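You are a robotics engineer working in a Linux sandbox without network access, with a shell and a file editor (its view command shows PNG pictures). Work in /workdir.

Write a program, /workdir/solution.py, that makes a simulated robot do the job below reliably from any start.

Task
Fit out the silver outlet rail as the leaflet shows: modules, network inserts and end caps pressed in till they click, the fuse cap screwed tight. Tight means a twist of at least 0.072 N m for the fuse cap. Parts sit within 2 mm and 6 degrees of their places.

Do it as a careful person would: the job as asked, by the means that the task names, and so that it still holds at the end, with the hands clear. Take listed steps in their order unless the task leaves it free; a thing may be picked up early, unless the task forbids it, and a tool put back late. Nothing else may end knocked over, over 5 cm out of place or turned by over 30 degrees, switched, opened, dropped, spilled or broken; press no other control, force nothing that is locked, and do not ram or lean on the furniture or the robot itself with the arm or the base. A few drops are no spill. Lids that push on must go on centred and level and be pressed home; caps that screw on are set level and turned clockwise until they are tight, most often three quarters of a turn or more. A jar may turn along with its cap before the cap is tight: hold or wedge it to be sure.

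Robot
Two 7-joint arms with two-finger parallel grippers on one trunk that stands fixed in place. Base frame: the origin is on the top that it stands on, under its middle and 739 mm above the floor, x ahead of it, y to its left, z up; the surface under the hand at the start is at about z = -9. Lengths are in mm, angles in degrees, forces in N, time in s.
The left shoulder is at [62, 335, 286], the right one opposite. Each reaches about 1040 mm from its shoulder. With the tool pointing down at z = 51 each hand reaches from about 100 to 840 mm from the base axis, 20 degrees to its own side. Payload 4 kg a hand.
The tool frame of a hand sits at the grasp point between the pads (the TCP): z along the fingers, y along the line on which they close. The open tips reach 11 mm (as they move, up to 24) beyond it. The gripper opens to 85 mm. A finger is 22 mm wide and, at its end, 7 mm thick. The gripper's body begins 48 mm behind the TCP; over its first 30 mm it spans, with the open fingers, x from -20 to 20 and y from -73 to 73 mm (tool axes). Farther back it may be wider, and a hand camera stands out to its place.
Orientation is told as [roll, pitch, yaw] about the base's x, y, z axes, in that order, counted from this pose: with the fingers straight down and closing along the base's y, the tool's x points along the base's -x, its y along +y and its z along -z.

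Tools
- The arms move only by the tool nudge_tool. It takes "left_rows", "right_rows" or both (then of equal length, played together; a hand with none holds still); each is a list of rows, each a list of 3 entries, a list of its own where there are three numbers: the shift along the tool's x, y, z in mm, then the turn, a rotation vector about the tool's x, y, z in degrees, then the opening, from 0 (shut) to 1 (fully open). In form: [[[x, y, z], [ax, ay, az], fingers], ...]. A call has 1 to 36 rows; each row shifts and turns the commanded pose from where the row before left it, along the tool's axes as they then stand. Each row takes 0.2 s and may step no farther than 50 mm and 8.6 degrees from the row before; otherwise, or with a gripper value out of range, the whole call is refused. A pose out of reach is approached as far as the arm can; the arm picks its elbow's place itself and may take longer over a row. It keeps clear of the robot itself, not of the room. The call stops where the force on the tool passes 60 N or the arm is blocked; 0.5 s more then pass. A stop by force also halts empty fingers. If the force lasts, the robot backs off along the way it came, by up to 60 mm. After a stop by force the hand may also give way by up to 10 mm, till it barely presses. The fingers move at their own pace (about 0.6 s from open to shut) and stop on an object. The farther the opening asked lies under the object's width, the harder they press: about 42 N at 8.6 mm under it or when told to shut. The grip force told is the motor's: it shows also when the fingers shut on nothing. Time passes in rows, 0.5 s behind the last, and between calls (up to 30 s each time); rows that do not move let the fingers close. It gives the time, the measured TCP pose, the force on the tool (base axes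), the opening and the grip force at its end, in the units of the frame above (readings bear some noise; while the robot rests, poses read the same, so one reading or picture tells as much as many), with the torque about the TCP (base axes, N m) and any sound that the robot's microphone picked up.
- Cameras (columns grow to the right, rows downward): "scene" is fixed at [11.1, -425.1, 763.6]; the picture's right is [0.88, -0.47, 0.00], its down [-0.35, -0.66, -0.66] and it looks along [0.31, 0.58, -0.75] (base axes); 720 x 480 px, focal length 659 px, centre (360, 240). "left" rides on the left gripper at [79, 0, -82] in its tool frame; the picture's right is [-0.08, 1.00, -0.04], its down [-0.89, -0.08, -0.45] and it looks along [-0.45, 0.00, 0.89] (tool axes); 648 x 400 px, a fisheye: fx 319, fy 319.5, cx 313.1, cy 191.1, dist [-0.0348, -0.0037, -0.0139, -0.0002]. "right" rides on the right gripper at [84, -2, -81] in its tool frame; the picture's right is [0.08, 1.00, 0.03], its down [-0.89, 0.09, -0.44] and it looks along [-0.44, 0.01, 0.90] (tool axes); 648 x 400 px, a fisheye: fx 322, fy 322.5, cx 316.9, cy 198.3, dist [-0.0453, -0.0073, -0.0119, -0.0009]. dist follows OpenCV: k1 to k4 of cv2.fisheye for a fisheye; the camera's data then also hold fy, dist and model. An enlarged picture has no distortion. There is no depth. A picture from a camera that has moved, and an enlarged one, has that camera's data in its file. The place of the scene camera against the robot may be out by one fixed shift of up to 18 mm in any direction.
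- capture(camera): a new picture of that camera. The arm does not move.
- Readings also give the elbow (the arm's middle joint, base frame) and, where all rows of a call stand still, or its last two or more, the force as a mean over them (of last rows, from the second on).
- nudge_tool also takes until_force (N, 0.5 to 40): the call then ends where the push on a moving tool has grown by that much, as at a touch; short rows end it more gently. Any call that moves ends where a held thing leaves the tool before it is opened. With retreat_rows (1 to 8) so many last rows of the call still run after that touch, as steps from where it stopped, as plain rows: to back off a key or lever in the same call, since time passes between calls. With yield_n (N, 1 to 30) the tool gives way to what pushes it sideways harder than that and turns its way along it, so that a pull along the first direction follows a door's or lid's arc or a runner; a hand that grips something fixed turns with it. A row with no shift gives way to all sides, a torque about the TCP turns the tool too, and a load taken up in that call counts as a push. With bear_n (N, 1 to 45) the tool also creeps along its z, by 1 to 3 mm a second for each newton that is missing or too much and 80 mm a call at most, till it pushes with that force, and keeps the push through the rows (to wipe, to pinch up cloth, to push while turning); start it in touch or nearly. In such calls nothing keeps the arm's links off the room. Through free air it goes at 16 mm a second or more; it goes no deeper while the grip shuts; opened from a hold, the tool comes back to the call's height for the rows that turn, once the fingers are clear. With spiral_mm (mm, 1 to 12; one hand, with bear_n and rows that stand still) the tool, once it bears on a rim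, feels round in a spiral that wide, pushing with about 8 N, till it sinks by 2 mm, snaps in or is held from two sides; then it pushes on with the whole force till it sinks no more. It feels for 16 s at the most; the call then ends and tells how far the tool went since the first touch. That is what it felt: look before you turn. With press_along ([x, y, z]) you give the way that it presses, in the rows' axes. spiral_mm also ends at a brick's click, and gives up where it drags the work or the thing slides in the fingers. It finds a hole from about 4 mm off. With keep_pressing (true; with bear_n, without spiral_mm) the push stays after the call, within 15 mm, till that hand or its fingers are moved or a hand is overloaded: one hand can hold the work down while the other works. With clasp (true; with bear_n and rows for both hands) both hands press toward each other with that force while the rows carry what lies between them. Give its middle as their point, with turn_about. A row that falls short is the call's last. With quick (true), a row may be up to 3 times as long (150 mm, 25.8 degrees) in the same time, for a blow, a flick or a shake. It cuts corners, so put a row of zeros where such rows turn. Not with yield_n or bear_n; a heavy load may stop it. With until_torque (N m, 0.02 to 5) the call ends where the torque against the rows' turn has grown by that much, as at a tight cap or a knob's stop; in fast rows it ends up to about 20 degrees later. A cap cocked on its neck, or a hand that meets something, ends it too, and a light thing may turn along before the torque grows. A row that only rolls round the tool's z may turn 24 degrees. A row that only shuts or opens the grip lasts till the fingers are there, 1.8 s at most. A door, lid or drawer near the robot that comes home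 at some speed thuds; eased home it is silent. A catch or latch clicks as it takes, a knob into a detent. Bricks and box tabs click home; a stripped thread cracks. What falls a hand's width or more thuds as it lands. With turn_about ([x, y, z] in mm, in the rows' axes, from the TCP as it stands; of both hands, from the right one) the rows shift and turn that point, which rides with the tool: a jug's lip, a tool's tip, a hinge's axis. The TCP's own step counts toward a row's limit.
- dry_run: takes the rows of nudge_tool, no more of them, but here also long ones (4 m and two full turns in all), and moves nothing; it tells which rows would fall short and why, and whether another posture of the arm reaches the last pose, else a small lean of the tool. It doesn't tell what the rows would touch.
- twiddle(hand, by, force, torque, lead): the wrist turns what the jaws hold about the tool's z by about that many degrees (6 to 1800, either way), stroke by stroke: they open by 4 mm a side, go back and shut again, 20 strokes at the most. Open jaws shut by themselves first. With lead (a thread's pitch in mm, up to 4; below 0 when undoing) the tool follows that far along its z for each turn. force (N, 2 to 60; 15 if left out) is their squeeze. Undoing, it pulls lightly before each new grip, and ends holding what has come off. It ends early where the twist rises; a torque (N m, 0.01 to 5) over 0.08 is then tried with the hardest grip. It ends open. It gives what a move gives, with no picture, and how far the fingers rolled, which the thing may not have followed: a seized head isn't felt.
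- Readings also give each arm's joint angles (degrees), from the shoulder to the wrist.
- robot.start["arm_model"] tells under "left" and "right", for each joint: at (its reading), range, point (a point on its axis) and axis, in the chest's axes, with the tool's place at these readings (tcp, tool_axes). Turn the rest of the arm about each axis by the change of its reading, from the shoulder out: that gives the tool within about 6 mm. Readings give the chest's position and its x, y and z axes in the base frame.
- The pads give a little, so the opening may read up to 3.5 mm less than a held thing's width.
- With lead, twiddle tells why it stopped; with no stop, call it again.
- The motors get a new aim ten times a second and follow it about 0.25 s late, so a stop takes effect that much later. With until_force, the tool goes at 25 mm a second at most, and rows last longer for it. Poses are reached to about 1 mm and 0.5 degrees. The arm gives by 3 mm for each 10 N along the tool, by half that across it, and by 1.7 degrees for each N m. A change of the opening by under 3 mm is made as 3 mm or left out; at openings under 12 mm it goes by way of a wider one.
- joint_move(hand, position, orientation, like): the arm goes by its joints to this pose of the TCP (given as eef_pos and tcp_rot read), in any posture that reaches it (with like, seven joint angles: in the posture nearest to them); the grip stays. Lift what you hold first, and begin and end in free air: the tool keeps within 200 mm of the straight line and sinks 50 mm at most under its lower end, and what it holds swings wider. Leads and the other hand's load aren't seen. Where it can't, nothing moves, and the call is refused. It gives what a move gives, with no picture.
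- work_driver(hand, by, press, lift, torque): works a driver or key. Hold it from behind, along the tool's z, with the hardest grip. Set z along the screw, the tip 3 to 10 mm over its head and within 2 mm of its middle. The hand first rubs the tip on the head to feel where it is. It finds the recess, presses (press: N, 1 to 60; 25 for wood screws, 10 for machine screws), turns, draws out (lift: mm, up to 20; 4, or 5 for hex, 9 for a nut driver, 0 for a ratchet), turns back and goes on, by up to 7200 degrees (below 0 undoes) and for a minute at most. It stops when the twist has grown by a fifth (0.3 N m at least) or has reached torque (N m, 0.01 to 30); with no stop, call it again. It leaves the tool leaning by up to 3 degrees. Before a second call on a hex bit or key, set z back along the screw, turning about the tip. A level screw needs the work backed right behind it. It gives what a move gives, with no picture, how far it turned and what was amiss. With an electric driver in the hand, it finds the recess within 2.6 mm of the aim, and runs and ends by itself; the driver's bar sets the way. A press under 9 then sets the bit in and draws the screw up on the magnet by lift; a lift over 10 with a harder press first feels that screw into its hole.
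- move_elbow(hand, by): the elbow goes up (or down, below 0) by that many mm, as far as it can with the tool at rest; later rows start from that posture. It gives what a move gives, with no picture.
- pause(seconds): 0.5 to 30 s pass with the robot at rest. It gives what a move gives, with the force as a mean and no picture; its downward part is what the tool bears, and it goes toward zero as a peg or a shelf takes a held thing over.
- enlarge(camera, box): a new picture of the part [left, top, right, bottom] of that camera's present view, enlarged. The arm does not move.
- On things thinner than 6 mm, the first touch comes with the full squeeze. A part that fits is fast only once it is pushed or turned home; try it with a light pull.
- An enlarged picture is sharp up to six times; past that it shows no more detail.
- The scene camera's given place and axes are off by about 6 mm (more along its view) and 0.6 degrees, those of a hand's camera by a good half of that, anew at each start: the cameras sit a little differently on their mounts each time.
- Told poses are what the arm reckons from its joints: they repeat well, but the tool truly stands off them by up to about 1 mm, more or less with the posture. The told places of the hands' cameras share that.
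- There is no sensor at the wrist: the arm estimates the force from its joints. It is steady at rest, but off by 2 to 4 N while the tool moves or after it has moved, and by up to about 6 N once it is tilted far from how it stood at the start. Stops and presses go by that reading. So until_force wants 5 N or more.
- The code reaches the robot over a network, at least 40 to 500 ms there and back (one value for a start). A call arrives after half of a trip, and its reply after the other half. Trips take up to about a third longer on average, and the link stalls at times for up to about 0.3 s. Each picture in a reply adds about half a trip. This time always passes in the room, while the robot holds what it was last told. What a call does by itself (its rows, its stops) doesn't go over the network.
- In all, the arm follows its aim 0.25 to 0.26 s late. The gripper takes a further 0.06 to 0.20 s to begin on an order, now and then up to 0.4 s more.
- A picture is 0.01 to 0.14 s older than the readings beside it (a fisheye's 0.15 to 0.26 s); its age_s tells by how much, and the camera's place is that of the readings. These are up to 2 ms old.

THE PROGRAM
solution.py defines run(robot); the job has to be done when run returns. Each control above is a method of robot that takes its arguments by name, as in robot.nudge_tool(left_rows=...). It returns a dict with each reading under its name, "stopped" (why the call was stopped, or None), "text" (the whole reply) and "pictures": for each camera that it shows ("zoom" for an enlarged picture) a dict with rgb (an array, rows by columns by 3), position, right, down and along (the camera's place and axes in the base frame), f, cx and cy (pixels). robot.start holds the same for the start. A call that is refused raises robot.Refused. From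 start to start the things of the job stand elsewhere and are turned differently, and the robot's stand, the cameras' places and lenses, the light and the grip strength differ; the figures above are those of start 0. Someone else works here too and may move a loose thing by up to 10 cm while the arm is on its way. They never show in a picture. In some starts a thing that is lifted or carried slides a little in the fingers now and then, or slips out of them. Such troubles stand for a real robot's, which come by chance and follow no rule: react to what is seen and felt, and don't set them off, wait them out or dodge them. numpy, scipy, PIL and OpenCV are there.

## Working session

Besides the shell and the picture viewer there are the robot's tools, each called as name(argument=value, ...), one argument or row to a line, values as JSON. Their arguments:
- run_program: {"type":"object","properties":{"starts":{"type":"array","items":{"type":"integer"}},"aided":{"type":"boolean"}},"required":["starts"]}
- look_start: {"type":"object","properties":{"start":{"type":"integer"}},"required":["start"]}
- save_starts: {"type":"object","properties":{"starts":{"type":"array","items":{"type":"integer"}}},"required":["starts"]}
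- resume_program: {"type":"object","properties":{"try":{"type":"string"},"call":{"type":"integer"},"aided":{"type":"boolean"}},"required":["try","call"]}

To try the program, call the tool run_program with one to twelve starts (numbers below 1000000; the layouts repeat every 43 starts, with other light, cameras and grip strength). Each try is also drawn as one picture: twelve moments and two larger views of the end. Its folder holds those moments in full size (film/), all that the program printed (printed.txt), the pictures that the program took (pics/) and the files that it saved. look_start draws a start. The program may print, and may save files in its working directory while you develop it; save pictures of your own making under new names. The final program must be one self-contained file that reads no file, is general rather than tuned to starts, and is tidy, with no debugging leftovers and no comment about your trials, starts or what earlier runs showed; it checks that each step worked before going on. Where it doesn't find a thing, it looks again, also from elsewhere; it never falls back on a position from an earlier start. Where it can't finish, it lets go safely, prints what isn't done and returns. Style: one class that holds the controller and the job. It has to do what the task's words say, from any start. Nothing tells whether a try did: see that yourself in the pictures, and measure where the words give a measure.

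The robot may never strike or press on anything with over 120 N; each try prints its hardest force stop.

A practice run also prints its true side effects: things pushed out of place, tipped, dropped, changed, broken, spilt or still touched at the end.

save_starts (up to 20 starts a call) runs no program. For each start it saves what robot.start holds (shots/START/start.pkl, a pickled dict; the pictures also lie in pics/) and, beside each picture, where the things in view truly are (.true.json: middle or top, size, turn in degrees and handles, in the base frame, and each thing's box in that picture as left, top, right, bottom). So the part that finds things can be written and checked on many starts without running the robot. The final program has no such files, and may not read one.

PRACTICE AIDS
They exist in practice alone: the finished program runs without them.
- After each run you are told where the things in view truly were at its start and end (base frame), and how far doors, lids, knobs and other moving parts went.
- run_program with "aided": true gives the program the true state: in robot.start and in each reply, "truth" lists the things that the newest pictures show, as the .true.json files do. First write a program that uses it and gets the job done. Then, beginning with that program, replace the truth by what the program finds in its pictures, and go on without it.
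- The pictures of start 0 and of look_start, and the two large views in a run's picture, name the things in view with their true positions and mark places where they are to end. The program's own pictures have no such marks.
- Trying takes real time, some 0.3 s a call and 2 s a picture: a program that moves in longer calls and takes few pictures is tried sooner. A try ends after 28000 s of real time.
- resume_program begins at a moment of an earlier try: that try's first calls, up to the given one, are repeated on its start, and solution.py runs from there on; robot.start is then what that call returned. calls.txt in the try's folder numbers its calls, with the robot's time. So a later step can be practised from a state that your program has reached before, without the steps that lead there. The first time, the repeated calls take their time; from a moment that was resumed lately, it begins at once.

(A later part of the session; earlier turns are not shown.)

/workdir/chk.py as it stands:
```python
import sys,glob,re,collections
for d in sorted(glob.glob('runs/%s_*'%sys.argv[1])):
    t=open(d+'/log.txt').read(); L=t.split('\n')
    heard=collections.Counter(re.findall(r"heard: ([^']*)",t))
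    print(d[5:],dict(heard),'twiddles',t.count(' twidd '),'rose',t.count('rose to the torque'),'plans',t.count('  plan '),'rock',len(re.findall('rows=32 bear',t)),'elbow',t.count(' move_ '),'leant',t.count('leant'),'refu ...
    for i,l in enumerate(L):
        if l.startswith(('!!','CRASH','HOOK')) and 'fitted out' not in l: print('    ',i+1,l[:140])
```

run_program(
  starts=[222,223,224,225,226,227,228,229],
)

```text
start 222: the program ran to its end; ended at 1133 s after 582 calls; force stops 0; side effects: pressed on wall shelf with the arm or base; picture: runs/039_start222/film.png
truly, at the start (base frame, mm): black switch module middle [380.0, -103.0, 18.0], turned -149.0 degrees; grey fuse module middle [302.0, 254.0, 21.0], turned -117.0 degrees; white mains module middle [390.0, 63.0, 21.0], turned 51.0 degrees; white mains module middle [417.0, -25.0, 21.0], turned -113.0 degrees; red backup module middle [270.0, 171.0, 21.0], turned 163.0 degrees; green charger module middle [291.0, 34.0, 21.0], turned -91.0 degrees; yellow video module middle [349.0, 139.0, 21.0], turned -180.0 degrees; teal data module middle [324.0, -54.0, 21.0], turned -125.0 degrees; fuse cap middle [442.0, -115.0, 19.0], turned -147.0 degrees; network insert middle [382.0, -155.0, 11.0], turned -174.0 degrees; blue end cap middle [401.0, 243.0, 11.0], turned 14.0 degrees; network insert middle [362.0, -279.0, 11.0], turned -114.0 degrees; blue end cap middle [454.0, -173.0, 13.0], turned 114.0 degrees; outlet rail leaflet middle [595.0, 57.0, 130.0], turned -76.0 degrees; outlet kit board middle [310.0, -14.0, 7.0], turned -76.0 degrees; teal t-shirt middle [393.0, -423.0, 38.0], its own corners (two of the hem, then the upper outer ends) [[535.0, -432.0, -1.0], [397.0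, -441.0, -1.0], [457.0, -327.0, 0.0], [480.0, -482.0, -2.0]], the middle of its top edge [255.0, -448.0, 6.0], 13% lying open
truly, at the end (base frame, mm): black switch module middle [201.0, 102.0, 35.0], turned -76.0 degrees; grey fuse module middle [208.0, 72.0, 33.0], turned -76.0 degrees; white mains module middle [218.0, 34.0, 33.0], turned 104.0 degrees; white mains module middle [229.0, -11.0, 33.0], turned -76.0 degrees; red backup module middle [240.0, -56.0, 33.0], turned 105.0 degrees; green charger module middle [250.0, -94.0, 33.0], turned -76.0 degrees; yellow video module middle [258.0, -124.0, 33.0], turned 104.0 degrees; teal data module middle [267.0, -162.0, 33.0], turned -76.0 degrees; fuse cap middle [208.0, 72.0, 53.0], turned -28.0 degrees; network insert middle [279.0, -159.0, 50.0], turned -76.0 degrees; blue end cap middle [194.0, 129.0, 29.0], turned -76.0 degrees; network insert middle [255.0, -165.0, 50.0], turned 104.0 degrees; blue end cap middle [276.0, -196.0, 29.0], turned -76.0 degrees; teal t-shirt middle [393.0, -423.0, 38.0], its own corners (two of the hem, then the upper outer ends) [[535.0, -432.0, -1.0], [397.0, -441.0, -1.0], [457.0, -327.0, 0.0], [480.0, -482.0, -2.0]], the middle of its top edge [255.0, -448.0, 6.0], 13% lying open

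start 223: the program ran to its end; ended at 1342 s after 574 calls; force stops 0; side effects: none; picture: runs/039_start223/film.png
truly, at the start (base frame, mm): black switch module middle [330.0, -197.0, 17.0], turned 85.0 degrees; grey fuse module middle [455.0, -63.0, 14.0], turned -4.0 degrees; white mains module middle [303.0, -144.0, 19.0], turned -158.0 degrees; white mains module middle [429.0, -159.0, 17.0], turned 82.0 degrees; red backup module middle [385.0, 116.0, 19.0], turned 138.0 degrees; green charger module middle [320.0, -77.0, 19.0], turned -131.0 degrees; yellow video module middle [373.0, 7.0, 19.0], turned -104.0 degrees; teal data module middle [381.0, -66.0, 19.0], turned 1.0 degrees; fuse cap middle [378.0, -231.0, 18.0], turned -85.0 degrees; network insert middle [343.0, -251.0, 11.0], turned -77.0 degrees; blue end cap middle [452.0, 152.0, 7.0], turned 30.0 degrees; network insert middle [383.0, -384.0, 5.0], turned -124.0 degrees; blue end cap middle [362.0, -323.0, 13.0], turned -1.0 degrees; outlet rail leaflet middle [584.0, -143.0, 131.0], turned -96.0 degrees; teal t-shirt middle [246.0, -523.0, 40.0], its own corners (two of the hem, then the upper outer ends) [[378.0, -576.0, 0.0], [244.0, -541.0, 0.0], [337.0, -452.0, 1.0], [310.0, -606.0, -1.0]], the middle of its top edge [107.0, -504.0, 8.0], 13% lying open; outlet kit board middle [294.0, -109.0, 7.0], turned -94.0 degrees
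truly, at the end (base frame, mm): black switch module middle [234.0, 20.0, 32.0], turned -94.0 degrees; grey fuse module middle [232.0, -8.0, 30.0], turned 86.0 degrees; white mains module middle [229.0, -43.0, 31.0], turned -94.0 degrees; white mains module middle [226.0, -84.0, 30.0], turned 86.0 degrees; red backup module middle [223.0, -126.0, 30.0], turned 86.0 degrees; green charger module middle [221.0, -160.0, 31.0], turned -94.0 degrees; yellow video module middle [219.0, -188.0, 30.0], turned -94.0 degrees; teal data module middle [216.0, -223.0, 30.0], turned 86.0 degrees; fuse cap middle [232.0, -8.0, 49.0], turned 94.0 degrees; network insert middle [227.0, -224.0, 46.0], turned 86.0 degrees; blue end cap middle [236.0, 45.0, 27.0], turned 86.0 degrees; network insert middle [206.0, -222.0, 46.0], turned 85.0 degrees; blue end cap middle [214.0, -255.0, 27.0], turned 86.0 degrees; teal t-shirt middle [246.0, -523.0, 40.0], its own corners (two of the hem, then the upper outer ends) [[378.0, -576.0, 0.0], [244.0, -541.0, 0.0], [337.0, -452.0, 1.0], [310.0, -606.0, -1.0]], the middle of its top edge [107.0, -504.0, 8.0], 13% lying open; rooting pot middle [338.0, 815.0, 23.0], turned -94.0 degrees

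start 224: the program ran to its end; ended at 1513 s after 730 calls; force stops 0; side effects: none; picture: runs/039_start224/film.png
truly, at the start (base frame, mm): black switch module middle [377.0, 16.0, 21.0], turned -62.0 degrees; grey fuse module middle [321.0, -94.0, 19.0], turned -101.0 degrees; white mains module middle [300.0, 63.0, 19.0], turned 76.0 degrees; white mains module middle [403.0, -155.0, 19.0], turned 159.0 degrees; red backup module middle [338.0, -155.0, 19.0], turned 173.0 degrees; green charger module middle [346.0, 131.0, 19.0], turned -175.0 degrees; yellow video module middle [332.0, -243.0, 19.0], turned 161.0 degrees; teal data module middle [453.0, -71.0, 17.0], turned -123.0 degrees; fuse cap middle [376.0, -265.0, 16.0], turned -87.0 degrees; network insert middle [396.0, -216.0, 10.0], turned -173.0 degrees; blue end cap middle [403.0, 136.0, 12.0], turned -34.0 degrees; network insert middle [355.0, -390.0, 10.0], turned 152.0 degrees; blue end cap middle [415.0, -326.0, 12.0], turned 173.0 degrees; outlet rail leaflet middle [597.0, -90.0, 129.0], turned -83.0 degrees; outlet kit board middle [306.0, -127.0, 5.0], turned -83.0 degrees; outlet rail middle [228.0, -137.0, 20.0], turned -83.0 degrees
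truly, at the end (base frame, mm): black switch module middle [211.0, 1.0, 33.0], turned -83.0 degrees; grey fuse module middle [214.0, -30.0, 32.0], turned -83.0 degrees; white mains module middle [219.0, -69.0, 32.0], turned 98.0 degrees; white mains module middle [225.0, -115.0, 32.0], turned 97.0 degrees; red backup module middle [231.0, -162.0, 32.0], turned 97.0 degrees; green charger module middle [236.0, -200.0, 32.0], turned 97.0 degrees; yellow video module middle [240.0, -231.0, 32.0], turned 97.0 degrees; teal data module middle [245.0, -270.0, 32.0], turned -83.0 degrees; fuse cap middle [214.0, -30.0, 52.0], turned 104.0 degrees; network insert middle [233.0, -271.0, 49.0], turned 97.0 degrees; blue end cap middle [207.0, 28.0, 28.0], turned 97.0 degrees; network insert middle [256.0, -268.0, 49.0], turned 97.0 degrees; blue end cap middle [249.0, -305.0, 28.0], turned 97.0 degrees; teal t-shirt middle [339.0, -542.0, 37.0], its own corners (two of the hem, then the upper outer ends) [[479.0, -568.0, -2.0], [341.0, -561.0, -3.0], [414.0, -455.0, -1.0], [418.0, -611.0, -3.0]], the middle of its top edge [199.0, -551.0, 5.0], 13% lying open; clear dome middle [328.0, 808.0, 35.0], turned -83.0 degrees

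start 225: the program ran to its end; ended at 1003 s after 447 calls; force stops 0; side effects: none; picture: runs/039_start225/film.png
truly, at the start (base frame, mm): black switch module middle [379.0, -200.0, 23.0], turned -47.0 degrees; grey fuse module middle [384.0, -13.0, 21.0], turned -167.0 degrees; white mains module middle [452.0, -4.0, 21.0], turned 152.0 degrees; white mains module middle [474.0, -88.0, 21.0], turned 77.0 degrees; red backup module middle [312.0, 140.0, 21.0], turned -152.0 degrees; green charger module middle [367.0, 215.0, 21.0], turned -72.0 degrees; yellow video module middle [385.0, 66.0, 21.0], turned 121.0 degrees; teal data module middle [389.0, -92.0, 21.0], turned -179.0 degrees; fuse cap middle [446.0, -135.0, 18.0], turned 70.0 degrees; network insert middle [415.0, -222.0, 12.0], turned -153.0 degrees; blue end cap middle [421.0, 141.0, 13.0], turned 92.0 degrees; network insert middle [512.0, -288.0, 12.0], turned 137.0 degrees; blue end cap middle [482.0, -224.0, 13.0], turned 92.0 degrees; teal t-shirt middle [414.0, -481.0, 38.0], its own corners (two of the hem, then the upper outer ends) [[556.0, -497.0, -1.0], [417.0, -499.0, -2.0], [483.0, -389.0, 0.0], [497.0, -544.0, -2.0]], the middle of its top edge [275.0, -498.0, 6.0], 13% lying open; outlet rail leaflet middle [649.0, -40.0, 130.0], turned -79.0 degrees; outlet kit board middle [353.0, -68.0, 7.0], turned -79.0 degrees
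truly, at the end (base frame, mm): black switch module middle [247.0, 57.0, 36.0], turned -79.0 degrees; grey fuse module middle [253.0, 26.0, 34.0], turned 101.0 degrees; white mains module middle [261.0, -14.0, 34.0], turned 101.0 degrees; white mains module middle [270.0, -61.0, 34.0], turned 101.0 degrees; red backup module middle [279.0, -108.0, 34.0], turned -79.0 degrees; green charger module middle [287.0, -148.0, 34.0], turned -79.0 degrees; yellow video module middle [293.0, -179.0, 34.0], turned 101.0 degrees; teal data module middle [300.0, -219.0, 34.0], turned 102.0 degrees; fuse cap middle [253.0, 26.0, 55.0], turned 156.0 degrees; network insert middle [288.0, -221.0, 52.0], turned -79.0 degrees; blue end cap middle [242.0, 86.0, 30.0], turned 101.0 degrees; network insert middle [312.0, -216.0, 52.0], turned 101.0 degrees; blue end cap middle [307.0, -255.0, 30.0], turned 101.0 degrees; teal t-shirt middle [414.0, -481.0, 38.0], its own corners (two of the hem, then the upper outer ends) [[556.0, -497.0, -1.0], [417.0, -499.0, -2.0], [483.0, -389.0, 0.0], [497.0, -544.0, -2.0]], the middle of its top edge [275.0, -498.0, 6.0], 13% lying open

start 226: the program ran to its end; ended at 1175 s after 536 calls; force stops 0; side effects: none; picture: runs/039_start226/film.png
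truly, at the start (base frame, mm): black switch module middle [375.0, -186.0, 19.0], turned 110.0 degrees; grey fuse module middle [483.0, 119.0, 19.0], turned -76.0 degrees; white mains module middle [422.0, 175.0, 21.0], turned 138.0 degrees; white mains module middle [458.0, -91.0, 21.0], turned -177.0 degrees; red backup module middle [436.0, -21.0, 21.0], turned -75.0 degrees; green charger module middle [334.0, 9.0, 21.0], turned -63.0 degrees; yellow video module middle [328.0, 264.0, 15.0], turned -81.0 degrees; teal data module middle [352.0, -89.0, 21.0], turned 6.0 degrees; fuse cap middle [455.0, -209.0, 18.0], turned -135.0 degrees; network insert middle [382.0, -234.0, 12.0], turned 76.0 degrees; blue end cap middle [329.0, 175.0, 14.0], turned -2.0 degrees; network insert middle [360.0, -306.0, 12.0], turned 160.0 degrees; blue end cap middle [459.0, -270.0, 14.0], turned -22.0 degrees; outlet rail leaflet middle [625.0, -52.0, 131.0], turned -90.0 degrees; teal t-shirt middle [310.0, -466.0, 39.0], its own corners (two of the hem, then the upper outer ends) [[446.0, -511.0, 0.0], [310.0, -485.0, 0.0], [396.0, -390.0, 1.0], [379.0, -545.0, -1.0]], the middle of its top edge [170.0, -457.0, 7.0], 13% lying open; outlet kit board middle [331.0, -50.0, 8.0], turned -90.0 degrees
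truly, at the end (base frame, mm): black switch module middle [256.0, 87.0, 35.0], turned -90.0 degrees; grey fuse module middle [256.0, 56.0, 34.0], turned -90.0 degrees; white mains module middle [256.0, 18.0, 34.0], turned 90.0 degrees; white mains module middle [255.0, -28.0, 34.0], turned -90.0 degrees; red backup module middle [255.0, -74.0, 34.0], turned -90.0 degrees; green charger module middle [255.0, -112.0, 34.0], turned -90.0 degrees; yellow video module middle [255.0, -143.0, 34.0], turned -90.0 degrees; teal data module middle [254.0, -181.0, 34.0], turned 90.0 degrees; fuse cap middle [256.0, 56.0, 54.0], turned 100.0 degrees; network insert middle [266.0, -181.0, 50.0], turned 90.0 degrees; blue end cap middle [256.0, 114.0, 30.0], turned 90.0 degrees; network insert middle [242.0, -181.0, 50.0], turned 90.0 degrees; blue end cap middle [254.0, -216.0, 30.0], turned 90.0 degrees; teal t-shirt middle [310.0, -466.0, 39.0], its own corners (two of the hem, then the upper outer ends) [[446.0, -511.0, 0.0], [310.0, -485.0, 0.0], [396.0, -390.0, 1.0], [379.0, -545.0, -1.0]], the middle of its top edge [170.0, -457.0, 7.0], 13% lying open

start 227: the program ran to its end; ended at 1218 s after 559 calls; force stops 0; side effects: none; picture: runs/039_start227/film.png
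truly, at the start (base frame, mm): black switch module middle [274.0, -123.0, 18.0], turned 131.0 degrees; grey fuse module middle [303.0, -333.0, 16.0], turned -70.0 degrees; white mains module middle [286.0, -58.0, 16.0], turned 96.0 degrees; white mains module middle [379.0, -285.0, 16.0], turned -74.0 degrees; red backup module middle [306.0, -245.0, 16.0], turned -31.0 degrees; green charger module middle [303.0, -168.0, 16.0], turned -77.0 degrees; yellow video module middle [419.0, 33.0, 8.0], turned 6.0 degrees; teal data module middle [377.0, -192.0, 16.0], turned -67.0 degrees; fuse cap middle [345.0, -352.0, 11.0], turned 89.0 degrees; network insert middle [246.0, -441.0, 8.0], turned -65.0 degrees; blue end cap middle [363.0, -64.0, 20.0], turned -143.0 degrees; network insert middle [254.0, -499.0, 2.0], turned 41.0 degrees; blue end cap middle [341.0, -437.0, 9.0], turned -67.0 degrees; teal t-shirt middle [287.0, -641.0, 36.0], its own corners (two of the hem, then the upper outer ends) [[425.0, -676.0, -3.0], [288.0, -659.0, -4.0], [368.0, -559.0, -2.0], [361.0, -715.0, -4.0]], the middle of its top edge [147.0, -640.0, 4.0], 13% lying open; outlet rail leaflet middle [556.0, -229.0, 128.0], turned -92.0 degrees; outlet kit board middle [282.0, -224.0, 3.0], turned -87.0 degrees
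truly, at the end (base frame, mm): black switch module middle [204.0, -101.0, 29.0], turned 93.0 degrees; grey fuse module middle [206.0, -130.0, 28.0], turned -87.0 degrees; white mains module middle [208.0, -165.0, 28.0], turned 94.0 degrees; white mains module middle [210.0, -208.0, 28.0], turned -87.0 degrees; red backup module middle [212.0, -251.0, 28.0], turned -87.0 degrees; green charger module middle [214.0, -286.0, 28.0], turned -87.0 degrees; yellow video module middle [216.0, -315.0, 28.0], turned -87.0 degrees; teal data module middle [218.0, -350.0, 28.0], turned -87.0 degrees; fuse cap middle [206.0, -130.0, 46.0], turned 132.0 degrees; network insert middle [229.0, -349.0, 43.0], turned 93.0 degrees; blue end cap middle [203.0, -76.0, 24.0], turned -87.0 degrees; network insert middle [207.0, -351.0, 43.0], turned 93.0 degrees; blue end cap middle [220.0, -383.0, 24.0], turned 93.0 degrees; teal t-shirt middle [287.0, -641.0, 36.0], its own corners (two of the hem, then the upper outer ends) [[425.0, -676.0, -3.0], [288.0, -659.0, -4.0], [368.0, -559.0, -2.0], [361.0, -715.0, -4.0]], the middle of its top edge [147.0, -640.0, 4.0], 13% lying open

start 228: the program ran to its end; ended at 1141 s after 500 calls; force stops 0; side effects: none; picture: runs/039_start228/film.png
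truly, at the start (base frame, mm): black switch module middle [341.0, -63.0, 13.0], turned -113.0 degrees; grey fuse module middle [363.0, 93.0, 15.0], turned 160.0 degrees; white mains module middle [459.0, 69.0, 15.0], turned -162.0 degrees; white mains module middle [379.0, 13.0, 15.0], turned -172.0 degrees; red backup module middle [440.0, 275.0, 15.0], turned -164.0 degrees; green charger module middle [417.0, 189.0, 15.0], turned 9.0 degrees; yellow video module middle [506.0, 154.0, 15.0], turned -39.0 degrees; teal data module middle [458.0, -2.0, 15.0], turned 116.0 degrees; fuse cap middle [454.0, -97.0, 14.0], turned 134.0 degrees; network insert middle [397.0, -85.0, 5.0], turned 177.0 degrees; blue end cap middle [539.0, 218.0, 1.0], turned -5.0 degrees; network insert middle [418.0, -234.0, 5.0], turned 96.0 degrees; blue end cap middle [384.0, -183.0, 7.0], turned -154.0 degrees; outlet rail leaflet middle [653.0, 19.0, 124.0], turned -95.0 degrees; outlet kit board middle [360.0, 45.0, 1.0], turned -95.0 degrees; teal t-shirt middle [303.0, -367.0, 32.0], its own corners (two of the hem, then the upper outer ends) [[434.0, -423.0, -7.0], [301.0, -386.0, -8.0], [395.0, -299.0, -6.0], [365.0, -452.0, -8.0]], the middle of its top edge [164.0, -346.0, 0.0], 13% lying open
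truly, at the end (base frame, mm): black switch module middle [294.0, 195.0, 29.0], turned -95.0 degrees; grey fuse module middle [291.0, 163.0, 28.0], turned 85.0 degrees; white mains module middle [283.0, 76.0, 28.0], turned -95.0 degrees; white mains module middle [287.0, 124.0, 28.0], turned -95.0 degrees; red backup module middle [278.0, 28.0, 28.0], turned -95.0 degrees; green charger module middle [275.0, -12.0, 28.0], turned 85.0 degrees; yellow video module middle [272.0, -43.0, 28.0], turned -95.0 degrees; teal data module middle [268.0, -83.0, 28.0], turned 85.0 degrees; fuse cap middle [291.0, 163.0, 49.0], turned 25.0 degrees; network insert middle [256.0, -82.0, 45.0], turned -95.0 degrees; blue end cap middle [297.0, 224.0, 24.0], turned 85.0 degrees; network insert middle [280.0, -84.0, 45.0], turned 84.0 degrees; blue end cap middle [265.0, -120.0, 24.0], turned -95.0 degrees; teal t-shirt middle [303.0, -367.0, 32.0], its own corners (two of the hem, then the upper outer ends) [[434.0, -423.0, -7.0], [301.0, -386.0, -8.0], [395.0, -299.0, -6.0], [365.0, -452.0, -8.0]], the middle of its top edge [164.0, -346.0, 0.0], 13% lying open

start 229: the program ran to its end; ended at 2018 s after 970 calls; force stops 0; side effects: none; picture: runs/039_start229/film.png
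truly, at the start (base frame, mm): black switch module middle [299.0, -256.0, 22.0], turned 95.0 degrees; grey fuse module middle [373.0, 75.0, 20.0], turned -8.0 degrees; white mains module middle [307.0, 42.0, 20.0], turned -94.0 degrees; white mains module middle [394.0, -98.0, 20.0], turned -121.0 degrees; red backup module middle [378.0, -203.0, 20.0], turned 39.0 degrees; green charger module middle [298.0, -106.0, 20.0], turned 37.0 degrees; yellow video module middle [292.0, -24.0, 20.0], turned 124.0 degrees; teal data module middle [305.0, -188.0, 20.0], turned 159.0 degrees; fuse cap middle [373.0, -284.0, 19.0], turned -23.0 degrees; network insert middle [311.0, -315.0, 11.0], turned -46.0 degrees; blue end cap middle [435.0, 59.0, 12.0], turned -4.0 degrees; network insert middle [231.0, -347.0, 11.0], turned -94.0 degrees; blue end cap middle [278.0, -421.0, 13.0], turned -63.0 degrees; outlet rail leaflet middle [573.0, -170.0, 130.0], turned -94.0 degrees; teal t-shirt middle [233.0, -564.0, 39.0], its own corners (two of the hem, then the upper outer ends) [[366.0, -617.0, -1.0], [231.0, -583.0, -1.0], [323.0, -493.0, 0.0], [297.0, -647.0, -1.0]], the middle of its top edge [94.0, -546.0, 7.0], 13% lying open; outlet kit board middle [280.0, -150.0, 7.0], turned -94.0 degrees
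truly, at the end (base frame, mm): black switch module middle [212.0, -9.0, 34.0], turned 87.0 degrees; grey fuse module middle [210.0, -39.0, 33.0], turned -93.0 degrees; white mains module middle [208.0, -77.0, 33.0], turned -93.0 degrees; white mains module middle [205.0, -123.0, 33.0], turned -93.0 degrees; red backup module middle [202.0, -169.0, 33.0], turned 87.0 degrees; green charger module middle [200.0, -207.0, 33.0], turned 87.0 degrees; yellow video module middle [198.0, -237.0, 33.0], turned -93.0 degrees; teal data module middle [196.0, -275.0, 33.0], turned 87.0 degrees; fuse cap middle [210.0, -39.0, 53.0], turned -109.0 degrees; network insert middle [207.0, -276.0, 49.0], turned 87.0 degrees; blue end cap middle [213.0, 18.0, 29.0], turned 87.0 degrees; network insert middle [184.0, -275.0, 49.0], turned 87.0 degrees; blue end cap middle [194.0, -310.0, 29.0], turned -93.0 degrees; teal t-shirt middle [232.0, -564.0, 38.0], its own corners (two of the hem, then the upper outer ends) [[365.0, -617.0, -1.0], [231.0, -583.0, -1.0], [322.0, -491.0, 0.0], [297.0, -647.0, -2.0]], the middle of its top edge [94.0, -546.0, 7.0], 13% lying open; outlet rail middle [203.0, -146.0, 21.0], turned -93.0 degrees; outlet kit board middle [280.0, -151.0, 7.0], turned -94.0 degrees
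```

```bash
cd /workdir && python chk.py 039 2>/dev/null; cat runs/039_start222/printed.txt | tail -20; ls runs/039_start222
```

```text
039_start222 {'snap': 12} twiddles 12 rose 2 plans 18 rock 0 elbow 12 leant 7 refused 0 fuse steps 12
     202 !! green: something is in the way of the fingers
     312 !! fuse cap: the left arm touched something
     329 !! fuse cap: the left arm touched something
     344 !! fuse cap: the left arm touched something
     357 !! fuse cap: the left arm touched something
     371 !! fuse cap: the left arm touched something
     384 !! fuse cap: the left arm touched something
     398 !! fuse cap: the left arm touched something
     413 !! fuse cap: the left arm touched something
     426 !! fuse cap: the left arm touched something
     441 !! fuse cap: the left arm touched something
039_start223 {'snap': 12} twiddles 11 rose 2 plans 19 rock 0 elbow 10 leant 0 refused 0 fuse steps 2
039_start224 {'snap': 12} twiddles 15 rose 2 plans 24 rock 2 elbow 14 leant 0 refused 0 fuse steps 2
     115 !! white: it slipped out of the fingers
     183 !! white: it slipped out of the fingers
     243 !! red: it slipped out of the fingers
     582 !! insert: it slipped out of the fingers
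039_start225 {'snap': 12} twiddles 13 rose 2 plans 18 rock 1 elbow 12 leant 0 refused 0 fuse steps 2
     313 !! insert: the fingers did not close on it
039_start226 {'snap': 12} twiddles 15 rose 2 plans 20 rock 0 elbow 13 leant 0 refused 0 fuse steps 2
039_start227 {'snap': 12} twiddles 14 rose 2 plans 20 rock 0 elbow 5 leant 0 refused 0 fuse steps 3
039_start228 {'snap': 12} twiddles 15 rose 2 plans 18 rock 0 elbow 0 leant 0 refused 0 fuse steps 2
039_start229 {'snap': 12} twiddles 15 rose 2 plans 34 rock 0 elbow 14 leant 0 refused 9 fuse steps 2
     238 !! yellow: it slipped out of the fingers
     270 !! yellow: it is not where it was
     300 !! yellow: it is not where it was
     350 !! yellow: it is not where it was
     372 !! yellow: it is not where it was
     393 !! yellow: it is not where it was
     417 !! yellow: the fingers did not close on it
     448 !! yellow: the fingers did not close on it
     476 !! yellow: it is not where it was
     553 !! yellow: it slipped out of the fingers
     960 !! end cap: it slipped out of the fingers
     1005 !! end cap: it slipped out of the fingers
calls.txt
film
film.png
log.txt
pics
printed.txt
s0065.pkl
s0083.pkl
s0094.pkl
s0126.pkl
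s0144.pkl
s0164.pkl
s0183.pkl
s0189.pkl
s0209.pkl
s0227.pkl
s0243.pkl
s0259.pkl
s0278.pkl
s0292.pkl
s0304.pkl
s0314.pkl
s0325.pkl
s0335.pkl
s0346.pkl
s0358.pkl
s0368.pkl
s0380.pkl
s0394.pkl
s0412.pkl
s0437.pkl
s0456.pkl
s0476.pkl
s0501.pkl
s0524.pkl
s0546.pkl
s0566.pkl
solution.py
views.pkl
```

```bash
cd /workdir && sed -n 275,372p runs/039_start222/log.txt | cut -c1-330
```

```text
  @246 resight fuse cap 0.65/0.98/58 0.26/0.66/-17 moved 0.3 0.9 tilt 0 
#214 476s move<pick nudge r rows=2 [441.3, -115.2, 84.8] [0.0, 0.0, 119.6] F [1.4, 0.0, -1.2] op 39.2 
#215 478s feel<pick nudge r rows=9 until_force=9 [442.8, -114.1, 44.3] [0.0, 0.0, 119.6] F [1.0, -1.8, -0.3] op 39.2 
#216 480s set_fingers<pick nudge r rows=1 [442.6, -114.2, 44.2] [0.0, 0.0, 119.6] F [0.6, -2.1, -0.4] op 23.6 
#217 481s move<pick nudge r rows=3 [441.4, -115.0, 85.0] [0.0, 0.0, 119.6] F [0.5, -0.2, -1.5] op 23.6 
#218 484s move<travel nudge r rows=13 [207.5, 72.3, 119.2] [-0.2, -0.1, 134.1] F [0.7, -2.1, -1.6] op 23.6 
  @252 grip fuse cap 0.49/0.88/28 0.50/0.88/29 0.50/0.88/29 18 best 0.52 d [-0.3  0.4 -0.1] [0.  0.1 0. ] 
  @252 rail 0.81/0.97/600 0.81/0.97/602 d [ 0.1 -1.8 -0. ] yaw -76.39 
  home [207.9  72.5  79.8] mouth 89.8
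#219 486s move<set_in nudge r rows=1 [208.6, 72.5, 119.1] [0.0, 0.4, 133.5] F [1.2, -1.0, -2.1] op 23.6 
#220 488s feel<sink nudge r rows=6 until_force=9 [208.6, 72.9, 92.7] [0.0, 0.4, 133.5] F [0.1, -1.9, -0.1] op 23.6 
#221 489s settle<set_in nudge r rows=2 [207.6, 72.8, 92.8] [-0.1, 0.4, 133.5] F [0.1, -1.9, 0.5] op 23.6 
#222 491s feel<sink nudge r rows=7 until_force=9 [207.8, 72.2, 82.8] [-0.1, 0.4, 133.5] F [-1.5, -2.7, 6.4] op 23.6 
#223 493s set_fingers<let_go nudge r rows=1 [207.8, 72.1, 82.8] [0.0, 0.4, 133.5] F [-0.9, -0.9, -0.7] op 30.0 
#224 494s move<withdraw nudge r rows=1 [207.7, 72.3, 93.6] [0.1, 0.1, 133.5] F [-2.4, -0.7, -0.1] op 30.0 
#225 494s move<withdraw nudge r rows=1 [208.6, 72.5, 97.2] [0.0, 0.7, 133.5] F [-1.0, 0.2, 0.8] op 30.0 
== @259 fuse cap 494s
#226 495s set_fingers<come_over nudge l rows=1 [114.5, 752.8, 203.2] [13.5, -10.1, -96.6] F [2.1, -0.3, 0.8] op 35.6 
#227 497s assume<swing joint r [330.9, -17.2, 113.0] [1.5, -5.4, 133.7] F [-0.4, -2.1, -1.0] op 30.0 q [  30   31  -21  107    7   44 -100] dq 2 
#228 500s assume<swing joint r [413.3, -138.6, 134.0] [-2.1, -10.9, 134.8] F [0.2, -1.6, -0.2] op 30.0 q [ -2  31 -32 108   7  47 -76] dq 1 
#229 502s assume<swing joint r [447.1, -277.3, 160.8] [-10.5, -12.7, 137.0] F [-0.7, -1.5, -0.7] op 30.0 q [-34  30 -41 108   3  50 -50] dq 1 
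#230 504s assume<swing joint r [430.4, -415.8, 189.9] [-19.4, -8.1, 138.7] F [1.2, -1.3, -1.8] op 30.0 q [-65  28 -49 109   0  52 -23] dq 2 
#231 506s assume<swing joint r [365.3, -535.2, 220.3] [-24.6, 1.8, 139.3] F [-1.5, 0.9, -0.5] op 30.0 q [-97  27 -59 110  -2  54   2] dq 2 
#232 508s assume<swing joint l [247.1, 721.2, 130.4] [2.3, -15.2, -105.6] F [-0.6, 0.1, 2.0] op 35.6 q [-82  41 -25  88  11  69 -19] dq 3 
#233 511s assume<swing joint l [451.6, 260.8, 176.1] [36.8, -22.6, -163.0] F [0.5, -2.1, 0.5] op 35.6 q [-52  49 -57 102  -2  58 -21] dq 2 
#234 512s assume<swing joint l [418.9, -10.7, 277.2] [63.9, -19.7, 172.6] F [0.6, -2.3, 1.1] op 35.6 q [-30  58 -72 102 -17  42 -16] dq 0 
#235 514s assume<swing joint l [251.9, 1.7, 199.9] [41.8, -21.7, 155.4] F [2.1, -2.5, 0.4] op 35.6 q [-18  54 -75 111   7  49 -36] dq 1 
#236 516s assume<swing joint l [191.1, 59.9, 135.4] [18.3, -16.0, 144.5] F [1.6, -2.2, 1.3] op 35.6 q [ -5  53 -80 120  35  56 -60] dq 1 
#237 518s assume<swing joint l [207.7, 72.3, 109.2] [-0.1, 0.1, 133.6] F [-1.2, -0.4, 0.6] op 35.6 q [  9  47 -80 128  58  59 -78] dq 3 
#238 519s move<travel nudge l rows=2 [206.8, 72.1, 109.3] [-0.2, 0.0, 133.6] F [0.7, -0.8, -0.1] op 35.6 
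  home [207.6  72.1  79.1]
#239 521s feel<screw_tight nudge l rows=7 until_force=9 [208.0, 72.2, 79.0] [0.3, -0.2, 133.1] F [0.4, -1.1, 1.3] op 35.6 
#240 522s set_fingers<screw_tight nudge l rows=1 [208.2, 72.5, 79.1] [0.1, -0.2, 133.2] F [0.9, -0.5, 1.2] op 23.6 
#241 524s set_fingers<screw_tight nudge l rows=1 [208.2, 72.5, 79.1] [0.2, -0.2, 133.2] F [0.6, -0.9, 1.0] op 34.0 
#242 531s screw_tight<advance twidd l by=90 force=25 torque=0.1 lead=1 [208.5, 72.6, 78.9] [0.1, 0.1, 43.2] F [0.8, 0.5, 0.3] op 35.2 T [-0.25, -0.21, 0.04] ['fingers rolled: 90.0', 'strokes: 2']
#244 537s command<command move_ l by=-40 [208.7, 70.0, 75.8] [0.7, -0.3, 129.5] F [0.7, -1.1, 0.1] op 35.2 ['left hand out of reach, approached as far as the arm can: row 1', 'the left forearm leant on something, up to 63 N', 'stopped (left hand): the arm was blocked']
#244 REFUSED nudge_tool left the left arm touched something 0 [ 21.  36. -53. 130.  49.  37. -60.]
!! fuse cap: the left arm touched something
== @278 fuse cap 537s
#245 538s set_fingers<come_over nudge l rows=1 [208.8, 70.0, 75.8] [0.7, -0.3, 129.5] F [0.6, -1.1, -0.2] op 35.2 
#247 540s command<command move_ l by=-40 [205.5, 69.9, 78.1] [1.0, -0.8, 129.1] F [-0.1, -0.2, 0.1] op 35.2 
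#247 REFUSED nudge_tool left the left arm touched something 0 [ 14.  44. -67. 130.  58.  48. -70.]
#248 541s set_fingers<come_over nudge l rows=1 [205.5, 69.9, 78.2] [1.0, -0.8, 129.1] F [0.2, -0.3, 0.0] op 35.2 
#249 542s move<withdraw nudge l rows=2 [205.6, 70.1, 97.4] [1.0, -0.7, 129.1] F [0.7, -0.6, -0.3] op 35.2 
#250 544s assume<swing joint l [204.5, 72.3, 102.0] [0.2, -1.0, 158.8] F [0.1, -0.2, 0.4] op 35.2 q [ 10  43 -74 129  54  52 -98] dq 4 
#251 547s assume<swing joint l [207.8, 72.2, 108.7] [-0.1, -0.2, -170.4] F [0.8, -1.4, -0.1] op 35.2 q [   9   47  -80  128   57   58 -133] dq 4 
#252 548s move<travel nudge l rows=2 [207.4, 72.2, 109.7] [0.3, 0.4, -170.5] F [0.4, 0.0, 0.9] op 35.2 
  home [207.6  72.1  79.1]
#253 550s feel<screw_tight nudge l rows=7 until_force=9 [207.2, 72.4, 78.4] [-0.1, 0.0, -170.6] F [0.5, -0.8, 1.6] op 35.2 
#254 551s set_fingers<screw_tight nudge l rows=1 [207.2, 72.2, 78.5] [-0.1, 0.0, -170.6] F [-0.1, -1.0, 1.4] op 23.6 
#255 552s set_fingers<screw_tight nudge l rows=1 [207.2, 72.2, 78.5] [-0.1, 0.0, -170.6] F [-0.2, -0.9, 1.2] op 34.0 
#256 559s screw_tight<advance twidd l by=90 force=25 torque=0.1 lead=1 [208.0, 73.3, 78.4] [0.1, 0.1, 99.4] F [0.2, -1.1, 1.0] op 35.2 T [-0.27, -0.05, -0.03] ['fingers rolled: 90.0', 'strokes: 2']
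#258 564s command<command move_ l by=-40 [207.3, 72.3, 76.0] [0.3, -1.3, 163.9] F [0.7, 0.3, 1.5] op 35.2 
#258 REFUSED nudge_tool left the left arm touched something 0 [  14.   44.  -67.  130.   58.   47. -104.]
!! fuse cap: the left arm touched something
== @292 fuse cap 564s
#259 565s set_fingers<come_over nudge l rows=1 [207.3, 72.3, 76.1] [0.3, -1.3, 163.8] F [0.5, 0.4, 1.6] op 35.2 
#260 566s move<withdraw nudge l rows=2 [207.0, 72.5, 98.0] [0.4, -1.1, 163.7] F [-0.3, -1.2, -1.3] op 35.2 
#261 567s assume<swing joint l [207.7, 72.4, 108.8] [0.1, 0.0, 163.7] F [0.5, -1.0, 0.3] op 35.2 q [   8   49  -82  128   59   60 -109] dq 2 
#262 568s move<travel nudge l rows=2 [207.9, 72.6, 110.0] [0.1, 0.0, 164.2] F [-0.2, 0.0, 0.4] op 35.2 
  home [207.6  72.1  79.1]
#263 570s feel<screw_tight nudge l rows=7 until_force=9 [207.1, 71.4, 78.4] [0.0, -0.1, 163.7] F [0.7, 0.2, 0.9] op 34.8 
#264 571s settle<screw_tight nudge l rows=2 [207.4, 71.4, 78.7] [0.0, -0.1, 163.7] F [0.6, 0.2, 0.9] op 34.8 
#265 572s settle<screw_tight nudge l rows=2 [207.1, 72.1, 78.7] [0.0, -0.1, 163.7] F [0.8, -0.9, 2.3] op 35.2 
#266 573s set_fingers<screw_tight nudge l rows=1 [207.2, 72.3, 78.8] [-0.1, 0.0, 163.7] F [0.9, -0.3, 2.9] op 23.6 
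#267 574s set_fingers<screw_tight nudge l rows=1 [207.2, 72.3, 78.7] [-0.1, 0.0, 163.7] F [0.5, -0.7, 2.8] op 34.0 
#268 582s screw_tight<advance twidd l by=90 force=25 torque=0.1 lead=1 [208.5, 73.2, 78.4] [-0.1, -0.1, 73.8] F [0.8, 0.4, 0.5] op 35.2 T [-0.39, -0.01, -0.08] ['fingers rolled: 90.0', 'strokes: 2']
#270 587s command<command move_ l by=-40 [208.2, 72.8, 75.9] [0.0, -1.5, 161.6] F [0.8, -0.3, 2.7] op 35.2 
#270 REFUSED nudge_tool left the left arm touched something 0 [  13.   45.  -68.  130.   59.   49. -103.]
!! fuse cap: the left arm touched something
== @304 fuse cap 587s
#271 588s set_fingers<come_over nudge l rows=1 [208.2, 72.8, 76.0] [0.0, -1.4, 161.6] F [0.7, 0.0, 2.4] op 35.2 
#272 589s move<withdraw nudge l rows=2 [207.8, 73.2, 96.9] [0.0, -1.4, 161.6] F [-0.4, -1.5, 0.7] op 35.2 
#273 590s assume<swing joint l [207.7, 72.0, 109.1] [0.1, 0.1, 161.5] F [0.7, -0.3, -0.7] op 35.2 q [   8   50  -83  128   59   62 -108] dq 0 
#274 591s move<travel nudge l rows=2 [207.7, 71.9, 109.1] [0.0, 0.1, 161.5] F [0.3, -0.1, -0.9] op 35.2 
  home [207.6  72.1  79.1]
#275 593s feel<screw_tight nudge l rows=7 until_force=9 [207.3, 72.5, 78.9] [0.0, 0.0, 161.5] F [0.5, -0.6, 2.0] op 35.2 
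#276 594s set_fingers<screw_tight nudge l rows=1 [207.3, 72.5, 79.1] [0.0, 0.0, 161.5] F [1.0, -0.2, 1.6] op 23.6 
#277 596s set_fingers<screw_tight nudge l rows=1 [207.3, 72.5, 79.0] [0.0, 0.0, 161.5] F [1.1, -0.2, 1.4] op 34.0 
#278 603s screw_tight<advance twidd l by=90 force=25 torque=0.1 lead=1 [208.5, 73.1, 78.6] [0.1, 0.0, 71.7] F [-0.1, -1.0, 0.8] op 35.2 T [-0.13, -0.07, 0.05] ['fingers rolled: 90.0', 'strokes: 2']
#280 608s command<command move_ l by=-40 [207.8, 72.1, 76.4] [0.0, -1.1, 158.7] F [-0.4, -1.4, -0.1] op 35.2 
#280 REFUSED nudge_tool left the left arm touched something 0 [  13.   46.  -69.  130.   60.   50. -102.]
!! fuse cap: the left arm touched something
== @314 fuse cap 608s
#281 609s set_fingers<come_over nudge l rows=1 [207.8, 72.2, 76.4] [-0.1, -1.0, 158.7] F [-0.5, -1.4, -0.1] op 35.2 
#282 610s move<withdraw nudge l rows=2 [207.3, 72.2, 97.2] [0.0, -1.0, 158.7] F [-0.7, -0.4, -0.4] op 35.2 
#283 611s assume<swing joint l [208.0, 72.3, 108.5] [-0.1, -0.1, 158.5] F [-0.2, -0.6, 0.7] op 35.2 q [   8   52  -85  128   60   64 -106] dq 2 
#284 612s move<travel nudge l rows=2 [207.0, 71.8, 109.3] [-0.1, -0.1, 159.0] F [0.3, -0.1, 0.7] op 35.2 
  home [207.6  72.1  79.1]
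#285 614s feel<screw_tight nudge l rows=7 until_force=9 [207.9, 72.9, 79.0] [0.2, 0.2, 158.5] F [0.2, -0.6, 1.7] op 35.2 
#286 615s settle<screw_tight nudge l rows=2 [208.0, 72.6, 79.1] [0.2, 0.2, 158.5] F [0.2, -0.4, 1.8] op 35.2 
#287 616s set_fingers<screw_tight nudge l rows=1 [208.8, 71.8, 79.4] [0.0, 0.3, 158.6] F [2.5, 0.3, 2.0] op 23.6 
#288 618s set_fingers<screw_tight nudge l rows=1 [207.5, 71.7, 79.3] [0.0, 0.3, 158.6] F [1.3, -0.1, 0.8] op 34.0 
#289 625s screw_tight<advance twidd l by=90 force=25 torque=0.1 lead=1 [208.1, 72.4, 78.9] [-0.1, 0.3, 68.6] F [-0.9, -0.8, 0.1] op 35.2 T [-0.08, -0.44, 0.05] ['fingers rolled: 90.0', 'strokes: 2']
#291 630s command<command move_ l by=-40 [207.5, 72.7, 78.5] [-0.1, -0.2, 158.9] F [-0.6, -0.3, 2.0] op 35.2 ['left hand out of reach, approached as far as the arm can: row 1', 'the left forearm leant on something, up to 60 N', 'stopped (left hand): the arm was blocked (forearm on something outside)']
#291 REFUSED nudge_tool left the left arm touched something 0 [ 18.  38. -60. 130.  54.  42. -95.]
!! fuse cap: the left arm touched something
== @325 fuse cap 630s
```

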